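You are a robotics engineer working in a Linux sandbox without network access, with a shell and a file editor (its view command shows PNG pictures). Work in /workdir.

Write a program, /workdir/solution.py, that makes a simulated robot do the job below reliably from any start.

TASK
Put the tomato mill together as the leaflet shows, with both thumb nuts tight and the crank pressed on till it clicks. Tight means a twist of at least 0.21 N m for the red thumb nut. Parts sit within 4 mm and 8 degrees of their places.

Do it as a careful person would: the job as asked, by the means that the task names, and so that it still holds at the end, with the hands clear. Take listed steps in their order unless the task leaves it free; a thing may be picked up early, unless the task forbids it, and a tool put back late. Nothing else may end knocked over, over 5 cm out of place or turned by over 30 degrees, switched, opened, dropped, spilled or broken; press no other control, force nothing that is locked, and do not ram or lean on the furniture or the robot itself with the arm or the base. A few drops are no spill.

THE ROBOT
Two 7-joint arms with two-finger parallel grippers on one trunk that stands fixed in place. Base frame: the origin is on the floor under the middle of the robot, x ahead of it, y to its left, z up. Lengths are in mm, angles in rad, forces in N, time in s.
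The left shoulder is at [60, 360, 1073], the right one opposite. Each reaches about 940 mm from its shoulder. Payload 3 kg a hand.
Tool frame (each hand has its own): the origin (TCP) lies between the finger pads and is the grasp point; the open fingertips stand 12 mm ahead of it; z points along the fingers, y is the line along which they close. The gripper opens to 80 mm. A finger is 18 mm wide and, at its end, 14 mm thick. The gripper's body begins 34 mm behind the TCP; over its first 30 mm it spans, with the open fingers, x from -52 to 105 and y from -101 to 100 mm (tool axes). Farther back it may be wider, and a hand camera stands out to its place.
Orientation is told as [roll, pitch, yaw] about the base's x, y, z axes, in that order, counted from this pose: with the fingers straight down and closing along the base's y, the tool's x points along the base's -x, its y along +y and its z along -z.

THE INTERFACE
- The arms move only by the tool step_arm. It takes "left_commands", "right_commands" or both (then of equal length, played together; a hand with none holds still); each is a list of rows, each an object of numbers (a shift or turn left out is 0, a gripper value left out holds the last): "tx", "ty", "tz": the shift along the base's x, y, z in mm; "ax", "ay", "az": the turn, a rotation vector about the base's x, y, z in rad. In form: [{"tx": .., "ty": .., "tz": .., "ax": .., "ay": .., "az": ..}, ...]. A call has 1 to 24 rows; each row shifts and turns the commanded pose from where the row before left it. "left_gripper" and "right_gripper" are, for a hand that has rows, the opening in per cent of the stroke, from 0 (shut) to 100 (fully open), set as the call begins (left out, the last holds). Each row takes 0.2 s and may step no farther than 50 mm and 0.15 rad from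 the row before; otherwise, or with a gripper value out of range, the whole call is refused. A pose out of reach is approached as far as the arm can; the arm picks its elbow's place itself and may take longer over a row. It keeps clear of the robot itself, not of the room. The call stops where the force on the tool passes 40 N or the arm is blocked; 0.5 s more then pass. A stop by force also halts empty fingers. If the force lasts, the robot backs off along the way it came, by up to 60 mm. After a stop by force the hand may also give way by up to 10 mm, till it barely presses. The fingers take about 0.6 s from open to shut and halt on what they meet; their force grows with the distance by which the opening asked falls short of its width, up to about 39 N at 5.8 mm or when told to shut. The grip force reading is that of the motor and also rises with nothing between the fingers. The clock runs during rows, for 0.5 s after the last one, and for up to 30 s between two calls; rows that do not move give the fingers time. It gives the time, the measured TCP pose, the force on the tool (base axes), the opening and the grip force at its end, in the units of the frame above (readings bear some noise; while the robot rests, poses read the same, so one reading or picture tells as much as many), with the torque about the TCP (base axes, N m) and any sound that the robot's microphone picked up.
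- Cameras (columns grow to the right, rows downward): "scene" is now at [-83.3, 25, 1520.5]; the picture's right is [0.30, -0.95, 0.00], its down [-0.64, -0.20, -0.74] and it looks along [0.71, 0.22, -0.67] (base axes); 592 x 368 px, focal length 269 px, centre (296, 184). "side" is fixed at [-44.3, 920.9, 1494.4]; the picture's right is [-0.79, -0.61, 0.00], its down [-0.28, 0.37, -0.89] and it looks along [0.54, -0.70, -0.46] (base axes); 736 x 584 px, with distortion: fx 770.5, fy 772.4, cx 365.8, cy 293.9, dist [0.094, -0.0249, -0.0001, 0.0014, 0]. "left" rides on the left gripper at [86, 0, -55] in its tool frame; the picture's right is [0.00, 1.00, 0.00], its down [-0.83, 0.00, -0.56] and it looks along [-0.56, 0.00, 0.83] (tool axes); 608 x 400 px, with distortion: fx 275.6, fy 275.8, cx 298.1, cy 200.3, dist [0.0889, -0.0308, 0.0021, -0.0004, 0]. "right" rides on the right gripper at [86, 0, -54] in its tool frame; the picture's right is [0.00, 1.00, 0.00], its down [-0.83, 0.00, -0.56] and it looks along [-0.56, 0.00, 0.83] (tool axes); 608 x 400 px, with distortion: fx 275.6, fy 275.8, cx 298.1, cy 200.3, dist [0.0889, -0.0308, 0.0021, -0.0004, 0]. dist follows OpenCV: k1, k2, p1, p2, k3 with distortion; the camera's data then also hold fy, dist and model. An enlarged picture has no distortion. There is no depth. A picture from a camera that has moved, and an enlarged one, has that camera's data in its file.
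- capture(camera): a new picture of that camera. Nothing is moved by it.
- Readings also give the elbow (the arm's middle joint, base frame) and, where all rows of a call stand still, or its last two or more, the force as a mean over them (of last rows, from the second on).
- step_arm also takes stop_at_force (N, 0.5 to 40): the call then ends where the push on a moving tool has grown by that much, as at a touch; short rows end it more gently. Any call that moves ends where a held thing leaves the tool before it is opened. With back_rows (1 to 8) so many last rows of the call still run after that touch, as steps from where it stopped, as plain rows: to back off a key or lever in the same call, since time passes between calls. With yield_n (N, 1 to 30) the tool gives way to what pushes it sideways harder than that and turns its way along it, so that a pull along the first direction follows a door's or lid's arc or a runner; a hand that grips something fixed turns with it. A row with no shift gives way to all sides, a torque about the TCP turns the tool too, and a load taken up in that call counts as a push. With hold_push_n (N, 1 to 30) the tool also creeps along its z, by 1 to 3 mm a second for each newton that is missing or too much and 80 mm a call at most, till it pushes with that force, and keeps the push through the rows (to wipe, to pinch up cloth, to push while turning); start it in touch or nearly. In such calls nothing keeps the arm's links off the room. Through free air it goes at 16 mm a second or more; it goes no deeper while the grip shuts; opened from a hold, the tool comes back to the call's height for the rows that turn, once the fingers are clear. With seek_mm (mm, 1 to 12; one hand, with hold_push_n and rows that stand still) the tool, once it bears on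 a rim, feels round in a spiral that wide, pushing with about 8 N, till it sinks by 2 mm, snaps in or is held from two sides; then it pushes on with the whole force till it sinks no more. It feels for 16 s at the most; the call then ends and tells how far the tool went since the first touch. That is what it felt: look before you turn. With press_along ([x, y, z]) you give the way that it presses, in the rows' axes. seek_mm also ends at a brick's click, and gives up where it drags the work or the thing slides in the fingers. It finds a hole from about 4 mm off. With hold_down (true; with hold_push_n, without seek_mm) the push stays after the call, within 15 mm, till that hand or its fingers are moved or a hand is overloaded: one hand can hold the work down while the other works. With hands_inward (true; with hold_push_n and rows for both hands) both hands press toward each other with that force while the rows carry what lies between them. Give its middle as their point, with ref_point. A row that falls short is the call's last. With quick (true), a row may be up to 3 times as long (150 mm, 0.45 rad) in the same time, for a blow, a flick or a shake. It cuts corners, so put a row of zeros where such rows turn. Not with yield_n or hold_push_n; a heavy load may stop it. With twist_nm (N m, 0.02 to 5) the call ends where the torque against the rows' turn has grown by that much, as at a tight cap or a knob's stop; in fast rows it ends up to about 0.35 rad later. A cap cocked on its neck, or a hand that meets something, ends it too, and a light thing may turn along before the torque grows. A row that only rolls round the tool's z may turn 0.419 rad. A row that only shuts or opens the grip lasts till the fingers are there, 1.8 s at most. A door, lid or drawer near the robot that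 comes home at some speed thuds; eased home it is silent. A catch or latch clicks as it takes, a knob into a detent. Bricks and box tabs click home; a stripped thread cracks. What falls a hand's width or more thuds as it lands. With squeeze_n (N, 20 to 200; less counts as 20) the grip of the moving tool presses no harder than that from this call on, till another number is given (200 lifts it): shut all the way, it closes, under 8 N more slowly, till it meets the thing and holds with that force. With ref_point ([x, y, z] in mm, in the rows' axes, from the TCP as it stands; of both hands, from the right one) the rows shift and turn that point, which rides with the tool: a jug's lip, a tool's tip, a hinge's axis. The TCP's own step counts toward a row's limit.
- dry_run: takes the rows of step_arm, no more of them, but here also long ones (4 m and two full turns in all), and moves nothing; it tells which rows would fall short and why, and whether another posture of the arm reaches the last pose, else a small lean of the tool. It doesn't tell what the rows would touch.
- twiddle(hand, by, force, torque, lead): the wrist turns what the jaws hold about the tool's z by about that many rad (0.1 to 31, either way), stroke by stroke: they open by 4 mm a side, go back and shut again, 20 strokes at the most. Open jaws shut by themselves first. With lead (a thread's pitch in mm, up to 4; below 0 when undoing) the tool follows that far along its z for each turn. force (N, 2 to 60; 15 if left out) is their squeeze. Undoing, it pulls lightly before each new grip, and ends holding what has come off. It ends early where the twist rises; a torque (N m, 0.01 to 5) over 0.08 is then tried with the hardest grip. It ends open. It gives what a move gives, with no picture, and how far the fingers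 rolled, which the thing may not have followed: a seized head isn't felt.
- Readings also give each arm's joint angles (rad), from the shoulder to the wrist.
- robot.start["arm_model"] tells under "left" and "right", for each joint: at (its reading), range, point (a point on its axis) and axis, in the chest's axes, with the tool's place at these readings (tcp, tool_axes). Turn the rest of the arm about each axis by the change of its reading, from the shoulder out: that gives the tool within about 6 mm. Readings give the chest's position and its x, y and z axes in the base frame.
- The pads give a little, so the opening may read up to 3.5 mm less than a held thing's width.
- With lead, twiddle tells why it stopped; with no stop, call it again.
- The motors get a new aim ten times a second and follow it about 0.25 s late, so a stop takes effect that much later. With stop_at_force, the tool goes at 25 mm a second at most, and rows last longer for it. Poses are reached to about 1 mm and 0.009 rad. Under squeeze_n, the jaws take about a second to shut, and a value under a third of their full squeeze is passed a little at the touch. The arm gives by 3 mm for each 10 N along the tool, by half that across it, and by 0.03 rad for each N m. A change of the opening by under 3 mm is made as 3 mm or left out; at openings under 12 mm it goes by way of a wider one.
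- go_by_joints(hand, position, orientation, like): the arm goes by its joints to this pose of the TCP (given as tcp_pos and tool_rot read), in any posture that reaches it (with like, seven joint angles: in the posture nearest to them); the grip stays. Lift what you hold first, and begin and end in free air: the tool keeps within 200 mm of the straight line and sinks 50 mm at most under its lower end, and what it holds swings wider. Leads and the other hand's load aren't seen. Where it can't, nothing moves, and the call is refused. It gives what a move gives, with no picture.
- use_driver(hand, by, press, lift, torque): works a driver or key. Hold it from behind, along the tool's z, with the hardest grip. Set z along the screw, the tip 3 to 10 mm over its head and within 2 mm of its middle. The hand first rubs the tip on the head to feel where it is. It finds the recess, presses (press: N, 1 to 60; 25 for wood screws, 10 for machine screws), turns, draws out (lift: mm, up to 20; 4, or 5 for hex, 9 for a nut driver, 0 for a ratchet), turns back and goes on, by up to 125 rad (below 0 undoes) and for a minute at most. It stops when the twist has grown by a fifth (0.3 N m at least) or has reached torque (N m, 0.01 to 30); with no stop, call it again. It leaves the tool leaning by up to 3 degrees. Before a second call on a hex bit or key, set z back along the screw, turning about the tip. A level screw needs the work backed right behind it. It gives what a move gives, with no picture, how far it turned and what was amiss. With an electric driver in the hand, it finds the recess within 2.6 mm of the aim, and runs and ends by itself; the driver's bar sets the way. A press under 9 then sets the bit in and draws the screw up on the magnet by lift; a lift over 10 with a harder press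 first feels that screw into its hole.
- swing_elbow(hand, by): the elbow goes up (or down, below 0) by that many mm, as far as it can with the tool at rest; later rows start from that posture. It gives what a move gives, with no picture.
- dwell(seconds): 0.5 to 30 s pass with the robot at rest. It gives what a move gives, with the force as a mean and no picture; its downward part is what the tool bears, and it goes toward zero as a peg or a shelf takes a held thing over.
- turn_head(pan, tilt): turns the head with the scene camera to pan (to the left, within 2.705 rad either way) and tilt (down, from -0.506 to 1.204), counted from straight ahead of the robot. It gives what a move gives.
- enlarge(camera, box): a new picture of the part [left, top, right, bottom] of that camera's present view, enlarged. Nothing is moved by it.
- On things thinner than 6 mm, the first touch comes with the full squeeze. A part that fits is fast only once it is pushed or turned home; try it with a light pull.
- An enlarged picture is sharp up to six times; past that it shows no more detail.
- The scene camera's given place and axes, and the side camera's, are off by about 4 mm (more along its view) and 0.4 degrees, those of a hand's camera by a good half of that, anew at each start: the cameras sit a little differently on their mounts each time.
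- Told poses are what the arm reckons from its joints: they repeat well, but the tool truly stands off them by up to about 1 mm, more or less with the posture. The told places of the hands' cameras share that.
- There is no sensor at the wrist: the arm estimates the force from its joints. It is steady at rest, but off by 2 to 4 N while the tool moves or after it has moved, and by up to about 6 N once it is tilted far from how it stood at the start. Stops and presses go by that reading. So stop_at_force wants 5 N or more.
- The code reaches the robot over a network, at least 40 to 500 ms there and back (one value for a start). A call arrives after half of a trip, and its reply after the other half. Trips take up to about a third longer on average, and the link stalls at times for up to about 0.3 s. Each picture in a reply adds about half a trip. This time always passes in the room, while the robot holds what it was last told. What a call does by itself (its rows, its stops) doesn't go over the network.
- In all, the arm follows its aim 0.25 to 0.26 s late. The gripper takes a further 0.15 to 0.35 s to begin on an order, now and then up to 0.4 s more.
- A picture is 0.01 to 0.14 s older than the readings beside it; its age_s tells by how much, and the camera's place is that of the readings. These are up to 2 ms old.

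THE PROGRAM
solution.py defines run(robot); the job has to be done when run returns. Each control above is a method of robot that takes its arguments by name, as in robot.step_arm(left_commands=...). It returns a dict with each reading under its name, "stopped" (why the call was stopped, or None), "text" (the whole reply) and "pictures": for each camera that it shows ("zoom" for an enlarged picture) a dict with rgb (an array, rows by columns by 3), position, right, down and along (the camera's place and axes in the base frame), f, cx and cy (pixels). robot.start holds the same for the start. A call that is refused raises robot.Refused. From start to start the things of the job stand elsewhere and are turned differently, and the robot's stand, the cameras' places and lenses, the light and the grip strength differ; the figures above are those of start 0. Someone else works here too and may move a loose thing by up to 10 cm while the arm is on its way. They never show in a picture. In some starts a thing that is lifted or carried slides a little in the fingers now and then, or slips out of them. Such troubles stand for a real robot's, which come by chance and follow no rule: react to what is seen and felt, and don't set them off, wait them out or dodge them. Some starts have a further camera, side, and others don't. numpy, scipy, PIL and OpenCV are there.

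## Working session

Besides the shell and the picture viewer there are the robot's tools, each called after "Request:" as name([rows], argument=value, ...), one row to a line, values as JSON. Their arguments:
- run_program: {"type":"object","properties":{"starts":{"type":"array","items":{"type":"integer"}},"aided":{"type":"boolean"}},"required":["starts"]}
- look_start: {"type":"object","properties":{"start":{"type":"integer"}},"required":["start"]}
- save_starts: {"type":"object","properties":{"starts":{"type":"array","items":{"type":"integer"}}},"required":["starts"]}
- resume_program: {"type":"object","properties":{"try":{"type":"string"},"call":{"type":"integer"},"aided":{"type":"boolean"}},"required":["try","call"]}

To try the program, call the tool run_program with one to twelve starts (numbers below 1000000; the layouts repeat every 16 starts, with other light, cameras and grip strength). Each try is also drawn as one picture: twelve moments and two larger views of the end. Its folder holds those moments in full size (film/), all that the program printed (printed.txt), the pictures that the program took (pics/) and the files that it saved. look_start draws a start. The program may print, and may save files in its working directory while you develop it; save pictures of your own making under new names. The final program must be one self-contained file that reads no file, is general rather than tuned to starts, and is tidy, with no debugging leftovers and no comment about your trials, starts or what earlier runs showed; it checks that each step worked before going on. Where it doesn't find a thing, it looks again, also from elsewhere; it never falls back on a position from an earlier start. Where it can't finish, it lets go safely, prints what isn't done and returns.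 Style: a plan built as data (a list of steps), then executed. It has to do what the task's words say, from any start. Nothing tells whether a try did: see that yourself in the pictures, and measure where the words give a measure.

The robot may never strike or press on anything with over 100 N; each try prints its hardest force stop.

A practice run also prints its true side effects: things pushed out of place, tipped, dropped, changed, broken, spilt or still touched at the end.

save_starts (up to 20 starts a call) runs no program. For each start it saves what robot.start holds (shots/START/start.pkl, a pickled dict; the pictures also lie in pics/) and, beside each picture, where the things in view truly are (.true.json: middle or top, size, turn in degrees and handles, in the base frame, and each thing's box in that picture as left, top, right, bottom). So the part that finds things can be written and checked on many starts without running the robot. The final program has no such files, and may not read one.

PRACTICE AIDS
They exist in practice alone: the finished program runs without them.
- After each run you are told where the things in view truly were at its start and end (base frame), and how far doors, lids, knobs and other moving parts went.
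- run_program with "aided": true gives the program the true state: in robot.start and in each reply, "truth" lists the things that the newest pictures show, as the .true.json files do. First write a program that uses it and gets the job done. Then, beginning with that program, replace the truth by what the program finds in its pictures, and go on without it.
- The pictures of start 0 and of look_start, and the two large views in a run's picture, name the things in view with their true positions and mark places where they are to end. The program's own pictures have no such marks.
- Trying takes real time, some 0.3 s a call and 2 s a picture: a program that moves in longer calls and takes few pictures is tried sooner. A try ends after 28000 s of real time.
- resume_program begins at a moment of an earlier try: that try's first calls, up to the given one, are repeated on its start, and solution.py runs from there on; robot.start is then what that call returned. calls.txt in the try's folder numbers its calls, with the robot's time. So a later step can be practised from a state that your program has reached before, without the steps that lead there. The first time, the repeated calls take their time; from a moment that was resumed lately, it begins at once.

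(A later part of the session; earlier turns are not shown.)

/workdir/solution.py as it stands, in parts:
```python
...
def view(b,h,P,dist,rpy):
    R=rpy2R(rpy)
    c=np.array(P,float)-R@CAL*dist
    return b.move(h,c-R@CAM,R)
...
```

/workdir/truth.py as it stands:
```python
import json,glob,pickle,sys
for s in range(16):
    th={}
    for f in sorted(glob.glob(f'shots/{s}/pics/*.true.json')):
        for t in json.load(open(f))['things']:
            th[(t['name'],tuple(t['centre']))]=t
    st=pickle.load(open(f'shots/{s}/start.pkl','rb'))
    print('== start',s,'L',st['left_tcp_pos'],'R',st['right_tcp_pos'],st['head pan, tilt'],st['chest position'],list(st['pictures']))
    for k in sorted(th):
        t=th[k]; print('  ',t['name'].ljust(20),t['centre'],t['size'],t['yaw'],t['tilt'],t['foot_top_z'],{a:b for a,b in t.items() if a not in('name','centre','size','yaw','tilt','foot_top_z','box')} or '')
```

View /tmp/a.png

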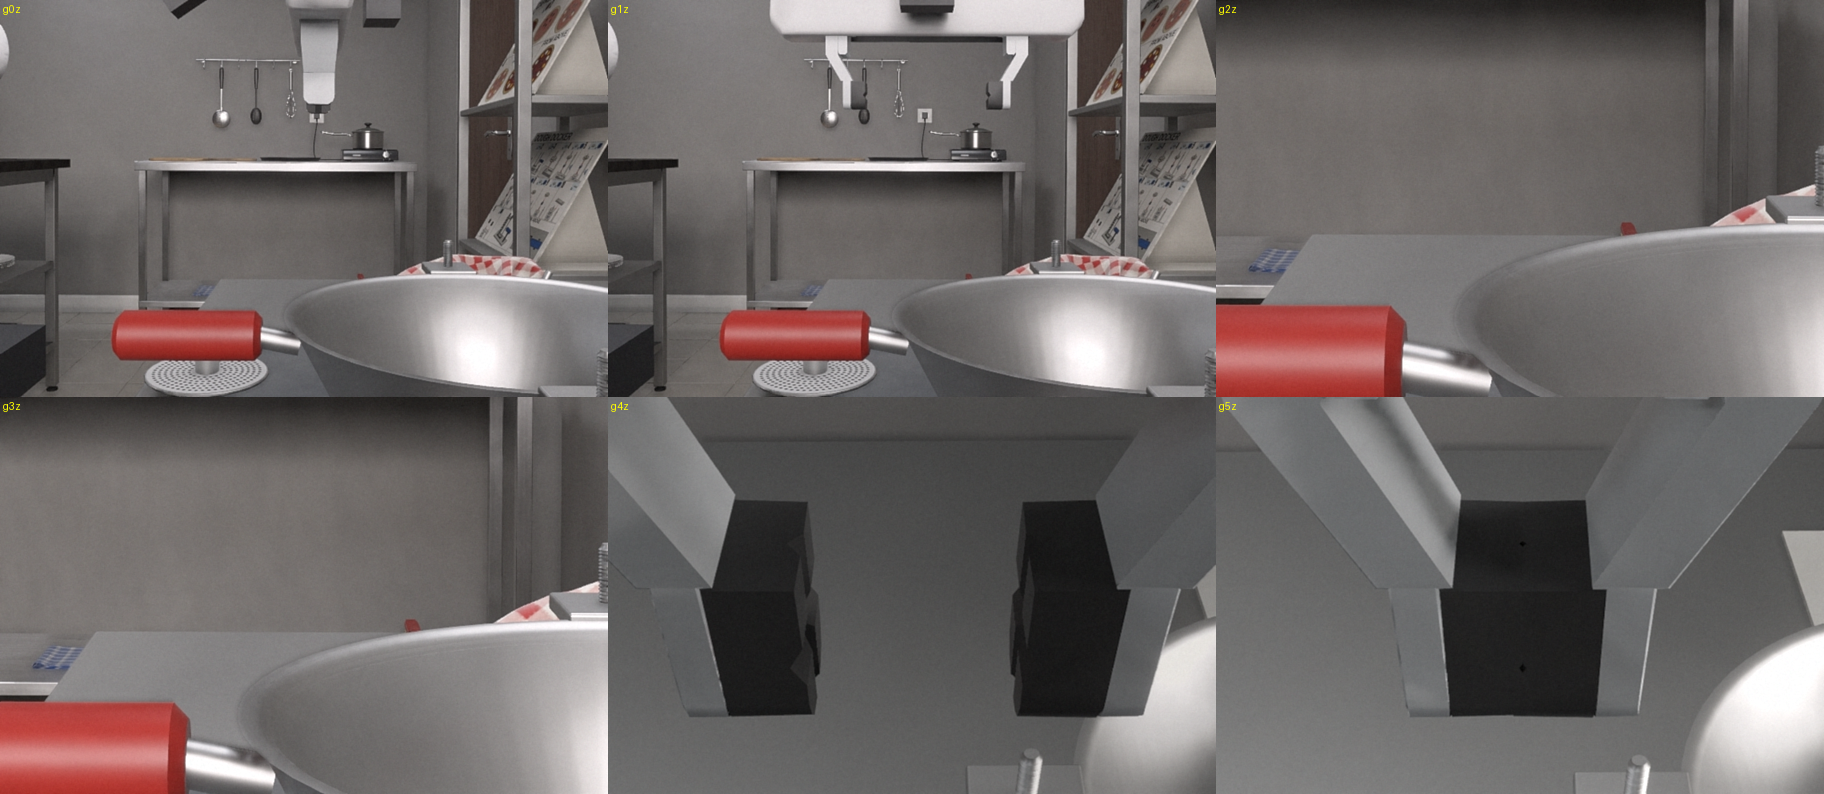

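```bash
cd /workdir; mkdir -p src
cat > src/a_head.py <<'E'
import itertools
import math

import cv2
import numpy as np
from scipy import ndimage
from scipy.spatial.transform import Rotation

X, Y, Z = np.eye(3)


# ---------------------------------------------------------------- poses

def unit(v):
    v = np.asarray(v, float)
    return v / np.maximum(np.linalg.norm(v, axis=-1, keepdims=True), 1e-9)


def turn(rotvec):
    return cv2.Rodrigues(np.asarray(rotvec, float))[0]


def rotvec(R):
    return Rotation.from_matrix(R[:3, :3]).as_rotvec()


def pose(p=(0, 0, 0), R=np.eye(3)):
    T = np.eye(4)
    T[:3, :3], T[:3, 3] = R[:3, :3], p
    return T


def inverse(T):
    return pose(-T[:3, :3].T @ T[:3, 3], T[:3, :3].T)


def apply(T, points):
    return np.asarray(points, float) @ T[:3, :3].T + T[:3, 3]


def shifted(T, by):
    return pose(T[:3, 3] + by, T)


def angle_between(a, b):
    return math.acos(np.clip(unit(a) @ unit(b), -1, 1))


def swing(a, b):
    """The shortest turn that takes direction a to direction b."""
    axis = np.cross(a, b)
    return turn(unit(axis if np.linalg.norm(axis) > 1e-9 else X) * angle_between(a, b))


def flat(v):
    return np.array([v[0], v[1], 0.0])


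E
cat > src/b_mesh.py <<'E'
# ---------------------------------------------------------------- shapes

STEEL, RED, WHITE = range(3)


class Mesh:
    """Closed triangle surfaces with the edges that a picture may show."""

    def __init__(self, *solids):
        starts = np.cumsum([0] + [len(s[0]) for s in solids])
        self.verts = np.concatenate([s[0] for s in solids]).astype(float)
        self.faces = np.concatenate([s[1] + k for s, k in zip(solids, starts)])
        self.paint = np.concatenate([np.full(len(s[1]), s[2]) for s in solids])
        a, b, c = self.verts[self.faces].transpose(1, 0, 2)
        cross = np.cross(b - a, c - a)
        self.normals, self.middles = unit(cross), (a + b + c) / 3
        self.areas = np.linalg.norm(cross, axis=1) / 2
        sides = {}
        for f, tri in enumerate(self.faces):
            for k in range(3):
                sides.setdefault(tuple(sorted((tri[k], tri[k - 1]))), []).append(f)
        edges = np.array([[*e, *f] for e, f in sides.items() if len(f) == 2])
        bend = np.einsum('ij,ij->i', self.normals[edges[:, 2]], self.normals[edges[:, 3]])
        length = np.linalg.norm(self.verts[edges[:, 0]] - self.verts[edges[:, 1]], axis=1)
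        keep = (bend < 0.99999) & (length > 0.05)
        self.edges, self.crease = edges[keep], bend[keep] < 0.8
        low, high = self.verts.min(0), self.verts.max(0)
        self.middle = (low + high) / 2
        self.radius = np.linalg.norm(self.verts - self.middle, axis=1).max()

    def surface(self, count):
        """Points spread evenly over the surface, with the faces they lie on."""
        total = np.cumsum(self.areas)
        k = np.arange(count) + 0.5
        face = np.searchsorted(total, k / count * total[-1])
        s, t = np.sqrt(k * 0.7548777 % 1)[:, None], (k * 0.5698403 % 1)[:, None]
        a, b, c = self.verts[self.faces[face]].transpose(1, 0, 2)
        return (1 - s) * a + s * ((1 - t) * b + t * c), face

    def outline(self, eye, count):
        """Points and directions along the contours and creases that face the eye."""
        front = np.einsum('ij,ij->i', self.normals, eye - self.middles) > 0
        f, g = front[self.edges[:, 2]], front[self.edges[:, 3]]
        shown = (f != g) | (self.crease & f)
        a = self.verts[self.edges[shown, 0]]
        run = self.verts[self.edges[shown, 1]] - a
        sight = unit(a - eye)
        across = run - sight * np.einsum('ij,ij->i', run, sight)[:, None]
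        length = np.linalg.norm(across, axis=1)
        total = np.cumsum(length)
        at = (np.arange(count) + 0.5) / count * total[-1]
        k = np.searchsorted(total, at)
        points = a[k] + run[k] * (1 - (total[k] - at) / length[k])[:, None]
        return points, unit(run[k]), (f != g)[shown][k]


def loft(rings, paint=STEEL, closed=False):
    """A solid through rings of points, each counter-clockwise seen from the next."""
    rings = np.asarray(rings, float)
    m, n = rings.shape[:2]
    faces = []
    for i, j in itertools.product(range(m if closed else m - 1), range(n)):
        a, b = i * n + j, i * n + (j + 1) % n
        c, d = (b + n) % (m * n), (a + n) % (m * n)
        faces += [(a, b, c), (a, c, d)]
    if not closed:
        last = (m - 1) * n
        faces += [(0, j + 1, j) for j in range(1, n - 1)]
        faces += [(last, last + j, last + j + 1) for j in range(1, n - 1)]
    return rings.reshape(-1, 3), np.array(faces), paint


def lathe(profile, at=np.eye(4), paint=STEEL, hollow=False, sides=28):
    """A turned solid from (radius, height) pairs: up the outside, and down the bore if hollow."""
    a = np.arange(sides) * 2 * math.pi / sides
    rings = [np.c_[r * np.cos(a), r * np.sin(a), np.full(sides, z)] for r, z in profile]
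    return loft(apply(at, rings), paint, hollow)


def block(xs, ys, zs, paint=STEEL):
    corners = [(xs[0], ys[0]), (xs[1], ys[0]), (xs[1], ys[1]), (xs[0], ys[1])]
    return loft([[(x, y, z) for x, y in corners] for z in zs], paint)


def rod(a, b, radius, paint=STEEL):
    run = np.subtract(b, a)
    return lathe([(radius, 0), (radius, np.linalg.norm(run))], pose(a, swing(Z, run)), paint, sides=12)


E
cat > src/d_vision.py <<'E'
# ---------------------------------------------------------------- pictures

class View:
    """One picture with its pinhole camera and the edge and colour maps drawn from it."""

    def __init__(self, picture, error=np.eye(4), hidden_by=()):
        axes = np.array([picture[k] for k in ('right', 'down', 'along')], float).T
        u, _, v = np.linalg.svd(axes)
        self.told = pose(picture['position'], u @ v)
        self.camera = self.told @ error
        self.hidden_by = list(hidden_by)
        self.focal = np.array([picture['f'], picture.get('fy', picture['f'])], float)
        self.centre = np.array([picture['cx'], picture['cy']], float) - 0.5
        rgb = np.ascontiguousarray(picture['rgb'], np.uint8)
        if 'dist' in picture:
            K = np.array([[self.focal[0], 0, self.centre[0]], [0, self.focal[1], self.centre[1]], [0, 0, 1]])
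            rgb = cv2.undistort(rgb, K, np.array(picture['dist'], float))
        self.rgb, self.size = rgb, np.array(rgb.shape[1::-1])
        self.maps = {}

    @property
    def eye(self):
        return self.camera[:3, 3]

    def project(self, points):
        local = apply(inverse(self.camera), points)
        depth = np.maximum(local[..., 2], 1.0)
        return local[..., :2] / depth[..., None] * self.focal + self.centre, depth

    def on_level(self, pixels, z):
        """Where the lines of sight through these pixels meet the height z."""
        xy = (np.asarray(pixels, float) - self.centre) / self.focal
        ray = np.concatenate([xy, np.ones_like(xy[..., :1])], -1) @ self.camera[:3, :3].T
        return self.eye + ray * ((z - self.eye[2]) / np.minimum(ray[..., 2], -0.05))[..., None]

    def inside(self, pixels, margin=3):
        return np.all((pixels >= margin) & (pixels < self.size - 1 - margin), axis=-1)

    def tones(self):
        """Brightness on a square-root scale, and redness."""
        if 'tones' not in self.maps:
            rgb = self.rgb.astype(np.float32)
            r, g, b = cv2.split(cv2.GaussianBlur(rgb, (0, 0), 0.8))
            redness = (r - (g + b) / 2) / (r + g + b + 25)
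            self.maps['tones'] = np.sqrt(rgb.mean(2) + 10), redness - np.median(redness).clip(-0.05, 0.05)
        return self.maps['tones']

    def slopes(self, blur):
        """Edge vectors, in units of the picture's own grain."""
        if blur not in self.maps:
            best = None
            for tone, least in zip(self.tones(), (0.02, 0.004)):
                smooth = cv2.GaussianBlur(tone, (0, 0), blur)
                g = cv2.merge([cv2.Scharr(smooth, -1, 1, 0), cv2.Scharr(smooth, -1, 0, 1)]) / 32
                size = cv2.magnitude(g[..., 0].copy(), g[..., 1].copy())
                grain = max(1.6 * float(np.percentile(size[::3, ::3], 35)), least / blur)
                g, size = g / grain, size / grain
                best = (g, size) if best is None else (np.where((size > best[1])[..., None], g, best[0]), None)
            self.maps[blur] = best[0]
        return self.maps[blur]

    def covered(self, points, things, slack=0.6):
        """Which of the points lie behind one of the (mesh, pose) things."""
        pixels, depth = self.project(points)
        hidden = np.zeros(len(points), bool)
        if not len(points):
            return hidden
        low, high = pixels.min(0), pixels.max(0)
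        for mesh, T in things:
            eye = apply(inverse(T), self.eye)
            front = np.einsum('ij,ij->i', mesh.normals, eye - mesh.middles) > 0
            uv, z = self.project(apply(T, mesh.verts))
            tri = mesh.faces[front]
            lo, hi = uv[tri].min(1), uv[tri].max(1)
            near = np.all((hi >= low) & (lo <= high), 1) & (z[tri].min(1) > 5)
            tri, lo, hi = tri[near], lo[near], hi[near]
            i, k = np.nonzero((pixels[:, :1] >= lo[:, 0]) & (pixels[:, :1] <= hi[:, 0])
                              & (pixels[:, 1:] >= lo[:, 1]) & (pixels[:, 1:] <= hi[:, 1]))
            d = uv[tri[k]] - pixels[i, None]
            e, f = np.roll(d, -1, 1), np.roll(d, -2, 1)
            share = e[..., 0] * f[..., 1] - e[..., 1] * f[..., 0]
            share /= np.minimum(share.sum(1, keepdims=True), -1e-9)
            nearness = (share / z[tri[k]]).sum(1)
            hidden[i[(share.min(1) > 0) & (nearness * (depth[i] - slack) > 1)]] = True
        return hidden

    def outline(self, mesh, T, count, hide=True):
        """The visible edge points of a mesh at pose T: places, pixels, pixel normals, weights."""
        points, runs, contour = mesh.outline(apply(inverse(T), self.eye), count)
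        points, runs = apply(T, points), runs @ T[:3, :3].T
        pixels = self.project(points)[0]
        along = unit(self.project(points + 0.1 * runs)[0] - pixels)
        keep = self.inside(pixels)
        if hide:
            keep[keep] = ~self.covered(points[keep], [(mesh, T)] + self.hidden_by)
        normals = np.c_[-along[:, 1], along[:, 0]]
        return points[keep], pixels[keep], normals[keep], np.where(contour, 1.0, 0.5)[keep]

    def edge_strength(self, pixels, normals, offsets, blur):
        """For each point, how much of an edge lies across its normal at each offset (0 to 1)."""
        at = (pixels[:, None] + offsets[None, :, None] * normals[:, None]).astype(np.float32)
        g = cv2.remap(self.slopes(blur), at, None, cv2.INTER_LINEAR)
        across = np.abs(np.einsum('ijk,ik->ij', g, normals))
        size = np.linalg.norm(g, axis=2) + 1e-6
        ridge = ndimage.maximum_filter1d(across, 2 * int(round(1.5 * blur / (offsets[1] - offsets[0]))) + 1, axis=1)
        return across ** 2 / (across ** 2 + 9) * (across / size) ** 8 * (across / (ridge + 1e-6)) ** 4


def nudged(T, step, about):
    """Pose T turned by step[3:] about a point and shifted by step[:3]."""
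    R = turn(step[3:])
    return pose(about + step[:3] + R @ (T[:3, 3] - about), R @ T[:3, :3])


def edge_terms(view, mesh, T, about, reach, count):
    """Edge profiles across the outline, and how a nudge of the pose moves each point along them."""
    points, pixels, normals, weights = view.outline(mesh, T, count)
    if len(points) < 5:
        return None
    pull = np.stack([np.einsum('ij,ij->i', view.project(points + 0.1 * d)[0] - pixels, normals) * 10
                     for d in (X, Y, Z)], 1)
    span = max(3.0, reach * np.linalg.norm(pull, axis=1).mean())
    blur = 1.0 if span < 14 else 2.0
    offsets = np.linspace(-span, span, 2 * int(min(span / 0.5 / blur, 40)) + 1)
    return dict(jac=np.c_[pull, np.cross(points - about, pull)], offsets=offsets, weights=weights, blur=blur,
                strength=view.edge_strength(pixels, normals, offsets, blur))


def settle(terms, stiffness, rest, step, widths):
    """Slide the outline onto the nearest strong edges, looking ever more narrowly."""
    for width in widths:
        A, b = stiffness.copy(), stiffness @ rest
        for t in terms:
            sigma = max(width * t['offsets'][-1], 0.9 * t['blur'])
            miss = t['offsets'] - (t['jac'] @ step)[:, None]
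            vote = t['strength'] * np.exp(-0.5 * (miss / sigma) ** 2)
            total = vote.sum(1)
            trust = t['weights'] * total / (total + 0.4 / (t['offsets'][1] - t['offsets'][0])) / (2 * sigma) ** 2
            A += t['jac'].T @ (t['jac'] * trust[:, None])
            b += t['jac'].T @ (trust * (vote @ t['offsets']) / (total + 1e-9))
        step = np.linalg.solve(A, b)
    return step


def support(terms, steps, slack=1.0):
    """The share of the outline that lies on edges after each of these nudges."""
    got, total = np.zeros(len(steps)), 1e-9
    for t in terms:
        pitch, n = t['offsets'][1] - t['offsets'][0], len(t['offsets'])
        wide = ndimage.maximum_filter1d(t['strength'], 2 * int(round(slack / pitch)) + 1, axis=1)
        k = np.rint(t['jac'] @ steps.T / pitch).astype(int) + n // 2
        got += t['weights'] @ (np.take_along_axis(wide, k.clip(0, n - 1), 1) * ((k >= 0) & (k < n)))
        total += t['weights'].sum()
    return got / total


def fit(mesh, T, views, shift=(3, 3, 3), tilt=(0.05, 0.05, 0.05), axes=np.eye(3), about=None, count=500):
    """Fit a mesh to the views, from pose T with the given doubt along and about these axes.

    Gives the pose and the share of its outline that the pictures bear out."""
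    doubt = np.r_[shift, tilt].astype(float)
    frame = np.kron(np.eye(2), axes[:3, :3])
    stiffness = frame @ np.diag(doubt ** -2) @ frame.T
    pivot = mesh.middle if about is None else np.asarray(about, float)
    start, random = T, np.random.default_rng(0)
    reach = min(2 * max(shift) + max(tilt) * mesh.radius, 14.0)
    for stage, share in enumerate((1.0, 0.45, 0.2, 0.0)):
        centre = apply(T, pivot)
        terms = [t for t in (edge_terms(v, mesh, T, centre, reach * share, count) for v in views) if t]
        if not terms:
            return T, 0.0
        if not share:
            break
        rest = np.r_[apply(start, pivot) - centre, rotvec(start[:3, :3] @ T[:3, :3].T)]
        trials = np.zeros((1, 6))
        for spread in (1.0, 0.45, 0.2)[:3 - stage]:
            noise = random.normal(size=(500, 6)) * doubt * spread * share @ frame.T
            trials = np.r_[trials, trials[random.integers(len(trials), size=500)] + noise]
            slack = max(1.0, 0.12 * spread * terms[0]['offsets'][-1])
            trials = trials[np.argsort(-support(terms, trials, slack))[:5]]
        steps = np.array([settle(terms, stiffness, rest, s, (0.1, 0.06, 0.03, 0.02, 0.0, 0.0))
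                          for s in np.r_[trials[:3], np.zeros((1, 6))]])
        cost = np.einsum('ij,jk,ik->i', steps - rest, stiffness, steps - rest)
        T = nudged(T, steps[np.argmax(support(terms, steps) - 0.002 * cost)], centre)
    seen = sum(len(t['weights']) for t in terms)
    return T, float(support(terms, np.zeros((1, 6)))[0]) * min(1.0, seen / (0.12 * count))


E
cat > dev/lib.py <<'E'
import glob,pickle,time,sys,os,json
import numpy as np
np.set_printoptions(precision=2,suppress=True,linewidth=200)
for _f in sorted(glob.glob('/workdir/src/*.py')):
    exec(compile(open(_f).read(),_f,'exec'),globals())
def load(p): return pickle.load(open(p+'.pkl','rb'))
def draw(view,things,count=1200,col=(0,255,0),rot=True,scale=1):
    im=view.rgb.copy()
    if scale!=1: im=cv2.resize(im,None,fx=scale,fy=scale,interpolation=cv2.INTER_CUBIC)
    for m,T in things:
        _,px,_,w=view.outline(m,T,count)
        for p,ww in zip(px,w):
            q=np.rint((p+0.5)*scale-0.5).astype(int)
            im[q[1],q[0]]=col if ww==1 else (0,200,255)
    return im[::-1,::-1].copy() if rot else im
def sheet(ims,cols=3,path='/tmp/a.png',labels=None):
    h=max(i.shape[0] for i in ims); w=max(i.shape[1] for i in ims)
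    W=np.zeros((h*((len(ims)+cols-1)//cols),w*cols,3),np.uint8)
    for k,i in enumerate(ims):
        i=np.ascontiguousarray(i)
        if labels: cv2.putText(i,str(labels[k]),(3,14),0,0.45,(255,255,0),1,cv2.LINE_AA)
        W[h*(k//cols):h*(k//cols)+i.shape[0],w*(k%cols):w*(k%cols)+i.shape[1]]=i
    cv2.imwrite(path,W[:,:,::-1])
def tri(obs):
    """obs: (view,(u,v) in the 180-degree turned picture)"""
    A=np.zeros((3,3));b=np.zeros(3);rs=[]
    for v,p in obs:
        p=v.size-1-np.array(p,float)
        r=unit(v.camera[:3,:3]@np.r_[(p-v.centre)/v.focal,1]); M=np.eye(3)-np.outer(r,r); A+=M;b+=M@v.eye;rs.append((M,v.eye))
    P=np.linalg.solve(A,b); return P,[round(float(np.linalg.norm(M@(P-e))),2) for M,e in rs]
E
cat > dev/t1.py <<'E'
from lib import *
d='/workdir/runs/004_start13/'
V={n:View(load(d+n)) for n in 'bowlR0z bowlR4z bowlR6z bowlR5a bowlR6a bowlR6b rotor0z rotor1z rotor2z rotor3z rotor4z rotor5z crank0z crank1z crank2z'.split()}
print('stud R top',tri([(V['bowlR0z'],(557,210)),(V['bowlR5a'],(246,525-397)),(V['bowlR6a'],(879-608,535-397))]))
print('stud L top',tri([(V['bowlR0z'],(62,209)),(V['bowlR4z'],(896-608,4)),(V['bowlR6b'],(1495-1216,554-397))]))
print('ear corner',tri([(V['bowlR0z'],(577,239)),(V['bowlR5a'],(138,703-397)),(V['bowlR6a'],(833-608,648-397))]))
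print('ear corner',tri([(V['bowlR0z'],(575,183)),(V['bowlR5a'],(352,701-397)),(V['bowlR6a'],(985-608,638-397))]))
print('ear inner',tri([(V['bowlR0z'],(507,239)),(V['bowlR5a'],(157,556-397)),(V['bowlR6a'],(779-608,613-397))]))
print('seat c',tri([(V['bowlR0z'],(308,221)),(V['bowlR4z'],(898-608,259))]))
print('rotor upper outer',tri([(V['rotor0z'],(275,367)),(V['rotor1z'],(877-608,301)),(V['rotor2z'],(1483-1216,215)),(V['rotor3z'],(464,639-397)),(V['rotor4z'],(717-608,601-397)),(V['rotor5z'],(1357-1216,580-397))]))
print('rotor upper inner',tri([(V['rotor0z'],(305,250)),(V['rotor1z'],(906-608,246)),(V['rotor2z'],(1519-1216,229))]))
print('rotor lower outer',tri([(V['rotor1z'],(1014-608,388)),(V['rotor2z'],(1621-1216,316)),(V['rotor3z'],(549,634-397)),(V['rotor4z'],(741-608,760-397)),(V['rotor5z'],(1419-1216,709-397))]))
print('rotor lower inner',tri([(V['rotor0z'],(353,314)),(V['rotor1z'],(962-608,339)),(V['rotor2z'],(1570-1216,336))]))
print('hub top',tri([(V['rotor0z'],(316,209)),(V['rotor1z'],(921-608,217)),(V['rotor3z'],(323,606-397)),(V['rotor4z'],(903-608,617-397))]))
print('pin end',tri([(V['rotor1z'],(945-608,328)),(V['rotor2z'],(1553-1216,342)),(V['rotor4z'],(868-608,720-397)),(V['rotor5z'],(1499-1216,738-397))]))
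E
cd dev; python3 t1.py
```

```text
stud R top (array([ 581.28, -132.89,  906.7 ]), [0.82, 0.98, 0.69])
stud L top (array([582.15,  88.11, 907.52]), [1.27, 1.73, 0.9])
ear corner (array([ 568.08, -148.66,  890.45]), [0.34, 0.57, 0.55])
ear corner (array([ 595.05, -148.84,  890.66]), [0.6, 0.92, 0.64])
ear inner (array([ 568.19, -115.97,  890.09]), [0.24, 0.5, 0.47])
seat c (array([581.78, -22.57, 818.74]), [0.91, 0.91])
rotor upper outer (array([656.35, 344.21, 806.07]), [1.43, 0.07, 1.28, 0.21, 1.03, 0.52])
rotor upper inner (array([690.42, 336.8 , 786.79]), [0.45, 1.01, 0.55])
rotor lower outer (array([644.95, 314.1 , 787.28]), [1.39, 1.12, 0.35, 0.44, 0.18])
rotor lower inner (array([678.08, 323.1 , 763.43]), [0.5, 0.47, 0.42])
hub top (array([701.35, 333.76, 785.18]), [0.77, 0.71, 1.26, 0.17])
pin end (array([686.05, 327.54, 758.05]), [0.45, 0.93, 0.61, 0.39])
```

```bash
cd /workdir; cat > dev/shapes.py <<'E'
from lib import *
def m_rotor(p):
    a=np.radians(np.linspace(0,p['span'],13)); z=np.linspace(p['z0'],p['z1'],13); t=p['t']
    rings=[[(r*math.cos(q),r*math.sin(q),h+dz) for r,dz in ((p['ri'],0),(p['ri'],t),(p['ro'],t),(p['ro'],0))] for q,h in zip(a,z)]
    return [lathe([(p['rp']-1,0),(p['rp'],1),(p['rp'],p['h0'])]),
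      lathe([(p['rh'],p['h0']),(p['rh'],p['h1']-p['c']),(p['rh']-p['c'],p['h1'])]),
      lathe([(p['rs'],p['h1']),(p['rs'],p['top']-p['ct']),(p['rs']-p['ct'],p['top'])]),loft(rings)]
P_rotor=dict(span=330,z0=-0.5,z1=27,t=2,ri=11.5,ro=50.5,rp=3.8,h0=12,h1=30,rh=12,c=1,rs=4,top=99,ct=1)
def m_crank(p):
    k=pose((p['kx'],0,0))
    return [lathe([(p['rh'],0),(p['rh'],p['g0']),(p['rh']-.8,p['g0']+.8),(p['rh'],p['g0']+1.6),(p['rh'],p['hh']-1),(p['rh']-1,p['hh']),(4.2,p['hh']-0.01),(4.2,14),(4.2,1),(p['rc'],0)][:6]+[(0.01,p['hh']),(0.01,14),(p['rb'],14),(p['rb'],1),(p['rc'],0)],hollow=True),
      block((p['a0'],p['a1']),(-p['w'],p['w']),(p['b0'],p['b1'])),
      lathe([(p['k0'],p['b1']),(p['k1'],15),(p['k2'],27),(p['k3'],36),(p['k4'],p['kt']-4),(p['k5'],p['kt']-1.2),(p['k6'],p['kt'])],k,RED)]
P_crank=dict(kx=62,rh=11,g0=15,hh=20,rb=4.2,rc=5.2,a0=7.5,a1=70,w=8,b0=0.2,b1=5,k0=6.5,k1=9.8,k2=11.8,k3=12.5,k4=12.2,k5=10.8,k6=8.5,kt=45)
def m_bowl(p):
    s=[lathe([(p['r0'],p['z0']),(p['r1'],p['z1']),(p['r2'],p['z2']),(p['r3'],p['z3']),(p['r4'],p['z4']),(p['r5'],p['z1']),(p['r6'],p['zs']),(p['r7'],p['zs']),(p['r7'],p['z0'])],hollow=True,sides=64)]
    for k in (-1,1):
        s+=[block(sorted((k*p['e0'],k*p['e1'])),(-p['ew'],p['ew']),(p['ez0'],p['ez1'])),lathe([(p['sr'],p['ez1']),(p['sr'],p['st']-1),(p['sr']-1,p['st'])],pose((k*p['sx'],0,0)),sides=16)]
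    s.append(lathe([(p['hr']-2,0),(p['hr'],2),(p['hr'],p['hl']-2),(p['hr']-2,p['hl'])],pose((0,-p['hy'],p['hz']),swing(Z,-Y)),RED))
    for a in (90,210,330):
        d=np.array([math.cos(math.radians(a)),math.sin(math.radians(a)),0])
        s+=[lathe([(p['fr'],0),(p['fr'],p['fh'])],pose(d*p['fx']),RED),rod(d*p['fx']+Z*p['fh'],d*p['kx']+Z*p['kz'],4)]
    return s
P_bowl=dict(r0=61,z0=60,r1=61,z1=75,r2=95,z2=133,r3=93,z3=134.2,r4=91.5,z4=133,r5=58.5,r6=58,zs=63,r7=52,e0=93.5,e1=126,ew=13.2,ez0=130,ez1=134.4,sr=3,st=151,sx=110,hr=12,hl=65,hy=105,hz=122,fr=9,fh=13,fx=105,kx=97,kz=90)
def ring(ro,ri,z0,z1,c,ci): return [(ro-c,z0),(ro,z0+c),(ro,z1-c),(ro-c,z1),(ri+ci,z1),(ri,z1-ci),(ri,z0+ci),(ri+ci,z0)]
def m_bush(p):
    return [lathe([(p['rs']-p['c'],0),(p['rs'],p['c']),(p['rs'],p['h0']),(p['ro']-p['c'],p['h0']),(p['ro'],p['h0']+p['c']),(p['ro'],p['h1']-p['c']),(p['ro']-p['c'],p['h1']),(p['ri']+p['ci'],p['h1']),(p['ri'],p['h1']-p['ci']),(p['ri'],p['ci']),(p['ri']+p['ci'],0)],paint=WHITE,hollow=True)]
P_bush=dict(rs=7,c=.8,h0=4.5,ro=12,h1=15,ri=4.5,ci=.8)
def m_nut(p): return [lathe([(p['ro'],0),(p['ro'],p['h']),(p['ri']+p['ci'],p['h']),(p['ri'],p['h']-p['ci']),(p['ri'],p['ci']),(p['ri']+p['ci'],0)],paint=RED,hollow=True)]
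P_nut=dict(ro=15,h=17,ri=3.3,ci=1)
def m_spring(p): return [lathe([(p['ro'],0),(p['ro'],p['h']),(p['ri'],p['h']),(p['ri'],0)],hollow=True)]
P_spring=dict(ro=8.5,h=34,ri=6.2)
def m_disc(p): return [lathe([(p['R'],0),(p['R'],p['t']-.6),(p['R']-.6,p['t']),(p['rh'],p['t']),(p['rh'],p['h']-p['c']),(p['rh']-p['c'],p['h']),(p['ri']+p['ci'],p['h']),(p['ri'],p['h']-p['ci']),(p['ri'],0)],hollow=True,sides=40)]
P_disc=dict(R=56.5,t=3,rh=11,h=18,c=1,ri=4.5,ci=1)
def hole(x,r,z0,z1): return lathe([(r+.01,z0),(r+.01,z1+.01),(r,z1+.01),(r,z0)],pose((x,0,0)),hollow=True)
def m_bar(p): return [block((-p['l'],p['l']),(-p['w'],p['w']),(0,p['t']))]+[lathe([(r,p['t']-.1),(r,p['t']+.02)],pose((x,0,0))) for x,r in((-p['x'],p['r']),(0,p['rc']),(p['x'],p['r']))]
P_bar=dict(l=126,w=13,t=5,x=110,r=3.7,rc=7.5)
def shapefit(fn,P,T,views,fixed=(),reach=3,iters=6,free_view=0.7,pr=1.5,count=900):
    P=dict(P); keys=[k for k in P if k not in fixed]; P0=dict(P); nv=len(views); offs=np.zeros((nv,3)); he=np.zeros(3)
    base=[v.camera.copy() for v in views]
    for it in range(iters):
        mesh=Mesh(*fn(P)); dV=[]
        for k in keys:
            Q=dict(P);Q[k]+=0.01; dV.append((np.concatenate([s[0] for s in fn(Q)])-mesh.verts)/0.01)
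        dV=np.array(dV); c=apply(T,mesh.middle); terms=[]
        A=mesh.verts[mesh.edges[:,0]];Bv=mesh.verts[mesh.edges[:,1]]-A
        for i,v in enumerate(views):
            v.camera=shifted(base[i],offs[i]+base[i][:3,:3]@he)
            t=edge_terms(v,mesh,T,c,reach*0.6**it,count)
            if not t: continue
            pts=apply(inverse(T),v.outline(mesh,T,count)[0])
            s=(((pts[:,None]-A)*Bv).sum(2)/(Bv*Bv).sum(1)).clip(0,1); d=np.linalg.norm(A+s[...,None]*Bv-pts[:,None],axis=2); e=d.argmin(1); s=s[np.arange(len(e)),e][None,:,None]
            dp=(dV[:,mesh.edges[e,0]]*(1-s)+dV[:,mesh.edges[e,1]]*s)@T[:3,:3].T
            pull=t['jac'][:,:3]; Jv=np.zeros((len(e),3*nv)); Jv[:,3*i:3*i+3]=-pull
            t['jac']=np.c_[t['jac'],np.einsum('kij,ij->ik',dp,pull),Jv,-pull@base[i][:3,:3]]; terms.append(t)
        sig=np.r_[[5]*3,[.1]*3,[pr]*len(keys),[free_view]*3*nv,[2]*3]
        rest=np.r_[np.zeros(6),[P0[k]-P[k] for k in keys],-offs.ravel(),-he]
        st=settle(terms,np.diag(sig**-2.)*3,rest,np.zeros(len(sig)),(.4,.3,.3,.2,.2,.15,.1,.1,.06,.03,0,0,0) if it<3 else (.1,.05,0,0,0))
        T=nudged(T,st[:6],c); n=len(keys)
        for k,d in zip(keys,st[6:]): P[k]+=d
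        offs+=st[6+n:-3].reshape(-1,3); he+=st[-3:]
    for i,v in enumerate(views): v.camera=shifted(base[i],offs[i]+base[i][:3,:3]@he)
    mesh=Mesh(*fn(P))
    print({k:round(float(x),2) for k,x in P.items()}); print(' score',round(float(support(terms,st[None])[0]),2),'he',he,'mid',apply(T,mesh.middle),'axis',T[:3,2],'x',T[:3,0],'size',np.ptp(mesh.verts,axis=0))
    return P,T,mesh
def TT(c,yaw,mid=(0,0,0),R=np.eye(3)):
    R=turn(Z*math.radians(yaw))@R; return pose(np.array(c)-R@np.array(mid,float),R)
E
cat > dev/t2.py <<'E'
from shapes import *
d='/workdir/runs/004_start13/'; d0='/workdir/runs/003_start0/'
L=lambda d,s:[View(load(d+n)) for n in s.split()]
ims=[]
V=L(d,'bowlR0z bowlR1z bowlR2z bowlR3z bowlR4z bowlR5z bowlR6z bowlR5a bowlR6a bowlR6b bowlR0 bowlR2 bowlR4 bowlR5 bowlR6')
P,T,m=shapefit(m_bowl,P_bowl,TT((581.7,-22.4,756),-90),V,fixed=('st',),reach=6,iters=8,pr=3)
ims+=[draw(V[i],[(m,T)]) for i in (0,2,6,8,11,14)]
V=L(d,'rotor0z rotor1z rotor2z rotor3z rotor4z rotor5z')
ax=unit([15.8,7,26]); R=swing(Z,ax); x=np.array([-41.1,-13.4,29.2]); x=R.T@x; R=R@turn(Z*math.atan2(x[1],x[0]))
P,T,m=shapefit(m_rotor,P_rotor,pose((686,327.5,758),R),V,reach=4,iters=8)
ims+=[draw(V[i],[(m,T)]) for i in (1,3,5)]
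sheet(ims)
E
cd dev; time python3 t2.py
```

```text
{'r0': 60.88, 'z0': 60.77, 'r1': 61.16, 'z1': 71.73, 'r2': 96.74, 'z2': 132.82, 'r3': 92.82, 'z3': 131.1, 'r4': 92.7, 'z4': 131.16, 'r5': 58.5, 'r6': 58.18, 'zs': 61.0, 'r7': 51.59, 'e0': 94.07, 'e1': 126.7, 'ew': 13.57, 'ez0': 130.47, 'ez1': 134.78, 'sr': 2.89, 'st': 151.0, 'sx': 110.92, 'hr': 10.87, 'hl': 65.0, 'hy': 107.03, 'hz': 122.79, 'fr': 8.93, 'fh': 11.59, 'fx': 104.39, 'kx': 94.06, 'kz': 88.55}
 score 0.83 he [ 2.04 -1.79  1.44] mid [550.81 -20.12 828.75] axis [-0.  0.  1.] x [-0. -1.  0.] size [253.41 285.35 151.  ]
{'span': 332.02, 'z0': -0.53, 'z1': 27.49, 't': 2.15, 'ri': 12.62, 'ro': 51.27, 'rp': 4.0, 'h0': 12.94, 'h1': 31.23, 'rh': 13.12, 'c': -0.02, 'rs': 2.74, 'top': 99.38, 'ct': 0.13}
 score 0.7 he [ 0.16 -1.85  1.22] mid [709.56 337.64 797.37] axis [0.51 0.22 0.83] x [-0.79 -0.26  0.55] size [101.08 101.81  99.91]
real	0m10.034s
user	0m11.835s
sys	0m0.283s
```

View /tmp/a.png

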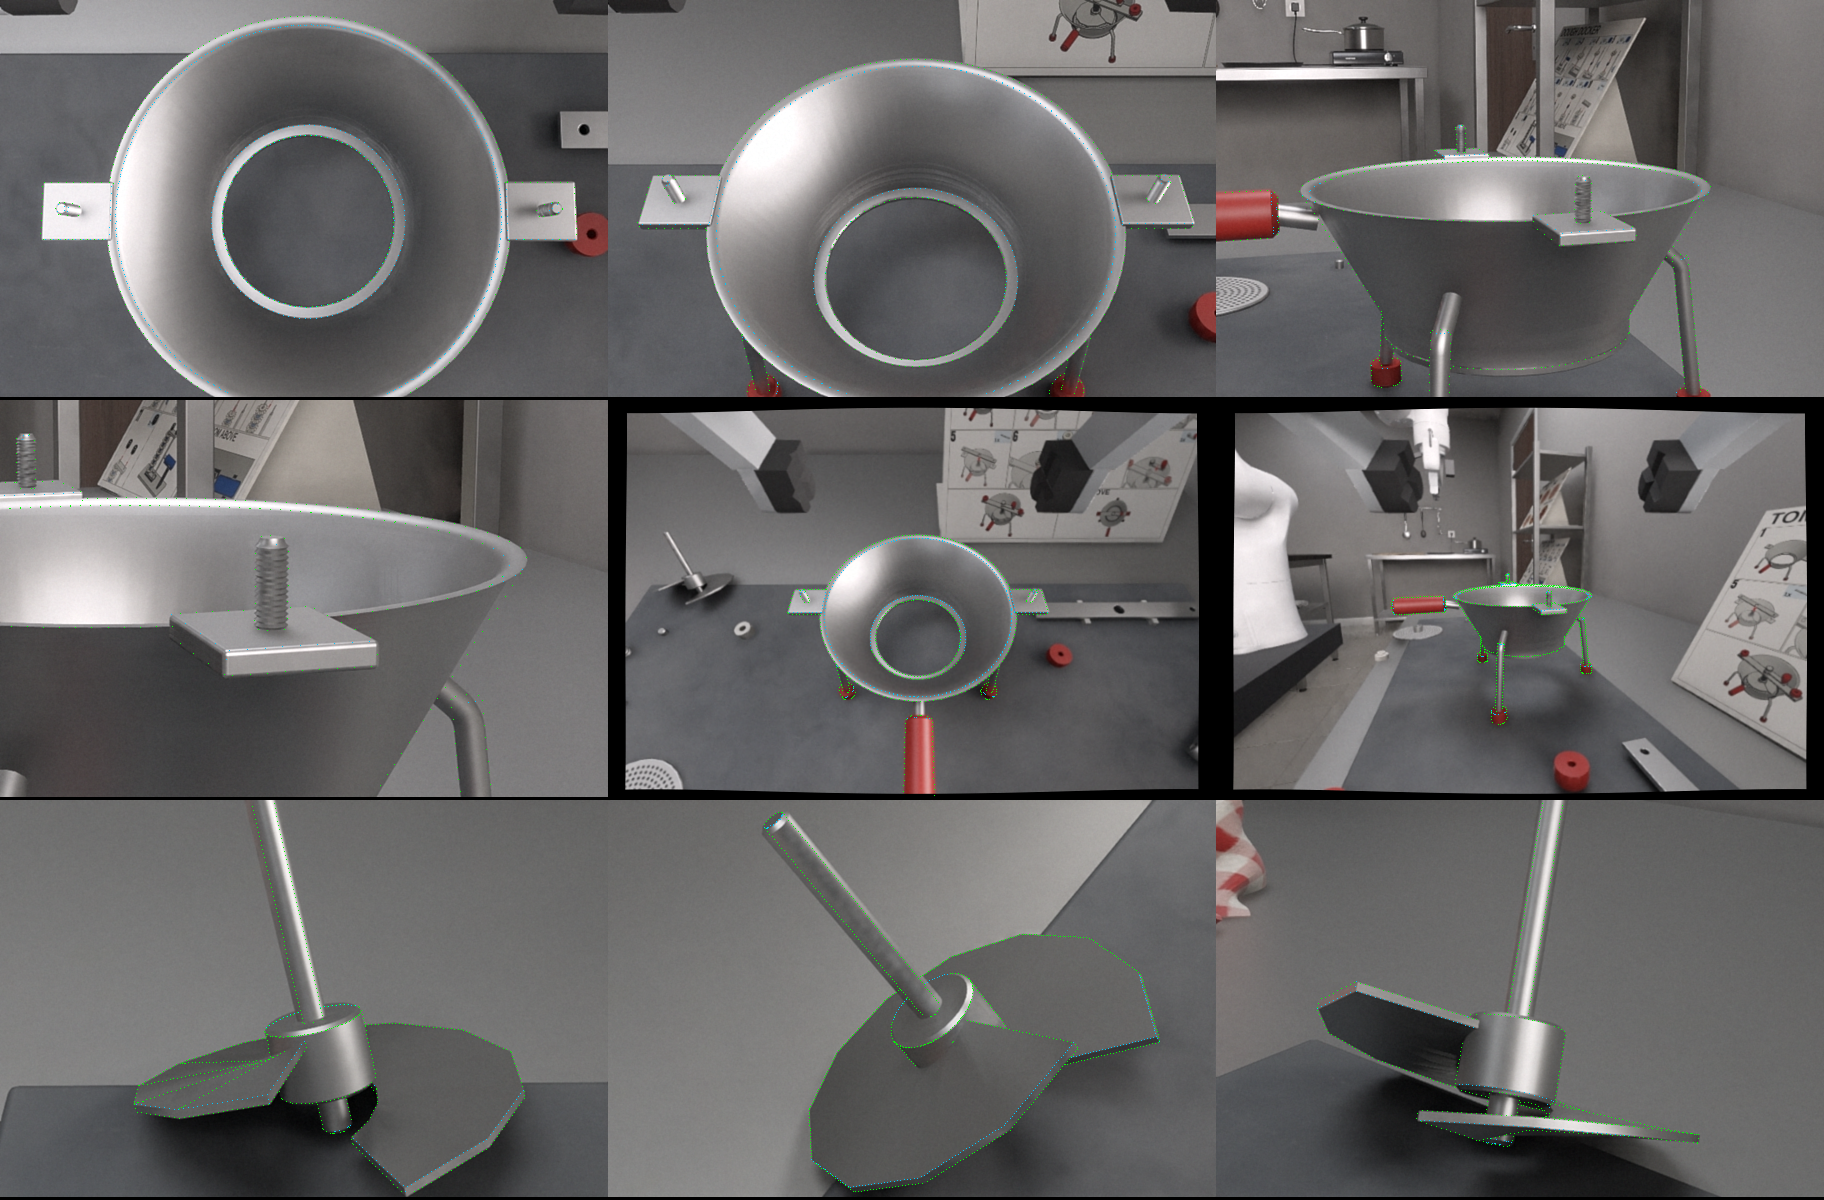

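```bash
cd /workdir; cat > dev/t3.py <<'E'
from shapes import *
d='/workdir/runs/004_start13/'; d0='/workdir/runs/003_start0/'
L=lambda d,s:[View(load(d+n)) for n in s.split()]
ims=[]
V=L(d,'bowlR0z bowlR1z bowlR2z bowlR3z bowlR4z bowlR5z bowlR6z bowlR5a bowlR6a bowlR6b')
Pb={'r0': 60.6, 'z0': 60.77, 'r1': 60.8, 'z1': 71.73, 'r2': 96, 'z2': 132., 'r3': 94, 'z3': 132.1, 'r4': 92.5, 'z4': 131.16, 'r5': 58.2, 'r6': 58, 'zs': 62.0, 'r7': 51.3, 'e0': 93.5, 'e1': 126., 'ew': 13.5, 'ez0': 130., 'ez1': 134.2, 'sr': 3, 'st': 151.0, 'sx': 110.3, 'hr': 10.87, 'hl': 65.0, 'hy': 106.5, 'hz': 122.3, 'fr': 8.93, 'fh': 11.59, 'fx': 104., 'kx': 94.06, 'kz': 88.55}
P,T,m=shapefit(m_bowl,Pb,TT((581.7,-22.4,756),-90),V,fixed=('st','e1','r3','z3','r4','z4','r5'),reach=3,iters=8,pr=2)
V=L(d,'crank0z crank1z crank2z'); m=Mesh(*m_crank(P_crank))
best=max((fit(m,TT((466,-370,767),-54,m.middle,turn(X*s*math.radians(82))),V,(4,4,3),(.1,.1,.1)) for s in(1,-1)),key=lambda r:r[1]); print(best[1])
P,T,m=shapefit(m_crank,P_crank,best[0],V,fixed=('rb','rc','kt'),reach=2,iters=6); ims+=[draw(V[i],[(m,T)]) for i in (1,2)]
V=L(d0,'crank0z crank1z')
best=max((fit(m,TT((599,-264,767),93,m.middle,turn(X*s*math.radians(82))),V,(4,4,3),(.1,.1,.1)) for s in(1,-1)),key=lambda r:r[1]); print(best[1])
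P,T,m=shapefit(m_crank,P,best[0],V,fixed=('kt',),reach=2,iters=6); ims+=[draw(V[i],[(m,T)]) for i in (1,)]
for fn,P,dd,names,c,R,fx in [(m_bush,P_bush,d,'bush0z bush1z bush2z',(344,165,747),turn(X*math.pi),('ro',)),(m_bush,P_bush,d0,'bush0z bush1z',(675,396,761),np.eye(3),('ro',)),(m_nut,P_nut,d0,'nut0z nut1z',(683,-175,762),np.eye(3),('h',)),
   (m_spring,P_spring,d0,'spring0z spring1z',(843,355,771),np.eye(3),('h',)),(m_disc,P_disc,d0,'disc0z disc1z',(607,222,763),np.eye(3),('R',)),(m_bar,P_bar,d0,'bar0z bar1z',(788,-301,764),turn(Z*-math.pi/2),('l',))]:
    V=L(dd,names); m=Mesh(*fn(P)); T,s=fit(m,TT(c,0,m.middle,R),V,(4,4,3),(.02,.02,.02)); print(fn.__name__,s)
    P,T,m=shapefit(fn,P,T,V,fixed=fx,reach=1.5,iters=5,pr=1); ims.append(draw(V[1],[(m,T)]))
sheet(ims)
E
cd dev; time python3 t3.py
```

```text
{'r0': 60.68, 'z0': 60.93, 'r1': 60.92, 'z1': 71.57, 'r2': 96.35, 'z2': 132.76, 'r3': 94.0, 'z3': 132.1, 'r4': 92.5, 'z4': 131.16, 'r5': 58.2, 'r6': 57.95, 'zs': 61.16, 'r7': 51.42, 'e0': 93.72, 'e1': 126.0, 'ew': 13.5, 'ez0': 130.33, 'ez1': 134.73, 'sr': 2.87, 'st': 151.0, 'sx': 110.46, 'hr': 10.84, 'hl': 65.0, 'hy': 106.82, 'hz': 122.87, 'fr': 8.97, 'fh': 11.87, 'fx': 104.07, 'kx': 93.86, 'kz': 88.35}
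 score 0.85 he [ 2.06 -1.68  2.39] mid [550.83 -20.2  828.95] axis [-0. -0.  1.] x [-0. -1. -0.] size [252.   284.86 151.  ]
0.3899904690618364
{'kx': 63.02, 'rh': 10.26, 'g0': 14.12, 'hh': 19.67, 'rb': 4.2, 'rc': 5.2, 'a0': 7.96, 'a1': 70.67, 'w': 7.54, 'b0': 0.18, 'b1': 4.77, 'k0': 5.98, 'k1': 9.65, 'k2': 12.01, 'k3': 12.66, 'k4': 12.31, 'k5': 10.13, 'k6': 8.12, 'kt': 45.0}
 score 0.56 he [0.42 0.82 0.37] mid [ 468.72 -373.25  766.32] axis [-0.81 -0.58  0.11] x [ 0.58 -0.81 -0.03] size [85.94 25.31 45.  ]
0.6453777980519
{'kx': 63.73, 'rh': 10.87, 'g0': 14.25, 'hh': 19.92, 'rb': 4.16, 'rc': 4.17, 'a0': 8.07, 'a1': 72.12, 'w': 7.49, 'b0': 0.01, 'b1': 4.44, 'k0': 6.49, 'k1': 9.77, 'k2': 12.14, 'k3': 12.79, 'k4': 12.46, 'k5': 10.88, 'k6': 8.0, 'kt': 45.0}
 score 0.78 he [-0.01 -0.65  1.3 ] mid [ 598.93 -264.38  765.13] axis [0.99 0.06 0.13] x [-0.06  1.   -0.05] size [87.39 25.58 45.  ]
m_bush 0.59122347450067
{'rs': 7.0, 'c': 0.71, 'h0': 4.98, 'ro': 12.0, 'h1': 15.03, 'ri': 4.51, 'ci': 0.71}
 score 0.78 he [1.36 0.12 2.11] mid [345.76 165.09 750.5 ] axis [-0. -0. -1.] x [ 1. -0. -0.] size [24.   24.   15.03]
m_bush 0.8763609632544784
{'rs': 7.0, 'c': -0.01, 'h0': 5.34, 'ro': 12.0, 'h1': 13.98, 'ri': 4.54, 'ci': -0.06}
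 score 0.96 he [-0.   -0.46  0.68] mid [675.85 397.22 762.71] axis [-0.01  0.    1.  ] x [1.   0.   0.01] size [24.01 24.01 14.1 ]
m_nut 0.7193346649047261
{'ro': 14.89, 'h': 17.0, 'ri': 3.36, 'ci': 0.84}
 score 0.82 he [-0.   -0.45 -1.01] mid [ 683.42 -175.99  760.9 ] axis [-0.  0.  1.] x [1.   0.06 0.  ] size [29.77 29.77 17.  ]
m_spring 0.7969004099150975
{'ro': 8.53, 'h': 34.0, 'ri': 5.99}
 score 0.83 he [-0.01 -0.35 -0.68] mid [845.   355.26 769.91] axis [-0.01  0.    1.  ] x [ 1.   -0.01  0.01] size [17.06 17.06 34.  ]
m_disc 0.7350998120064179
{'R': 56.5, 't': 3.39, 'rh': 10.76, 'h': 18.88, 'c': 0.05, 'ri': 4.85, 'ci': 0.01}
 score 0.86 he [ 0.   -1.26 -0.87] mid [607.22 222.64 762.64] axis [-0.02 -0.    1.  ] x [1.   0.   0.02] size [113.   113.    18.88]
m_bar 0.7954572515894569
{'l': 126.0, 'w': 12.64, 't': 4.55, 'x': 109.84, 'r': 3.59, 'rc': 7.45}
 score 0.83 he [-0.02  0.78  0.92] mid [ 790.49 -302.56  762.39] axis [-0.1   0.    0.99] x [ 0.01 -1.    0.  ] size [252.    25.28   4.57]
real	0m9.467s
user	0m11.806s
sys	0m0.172s
```

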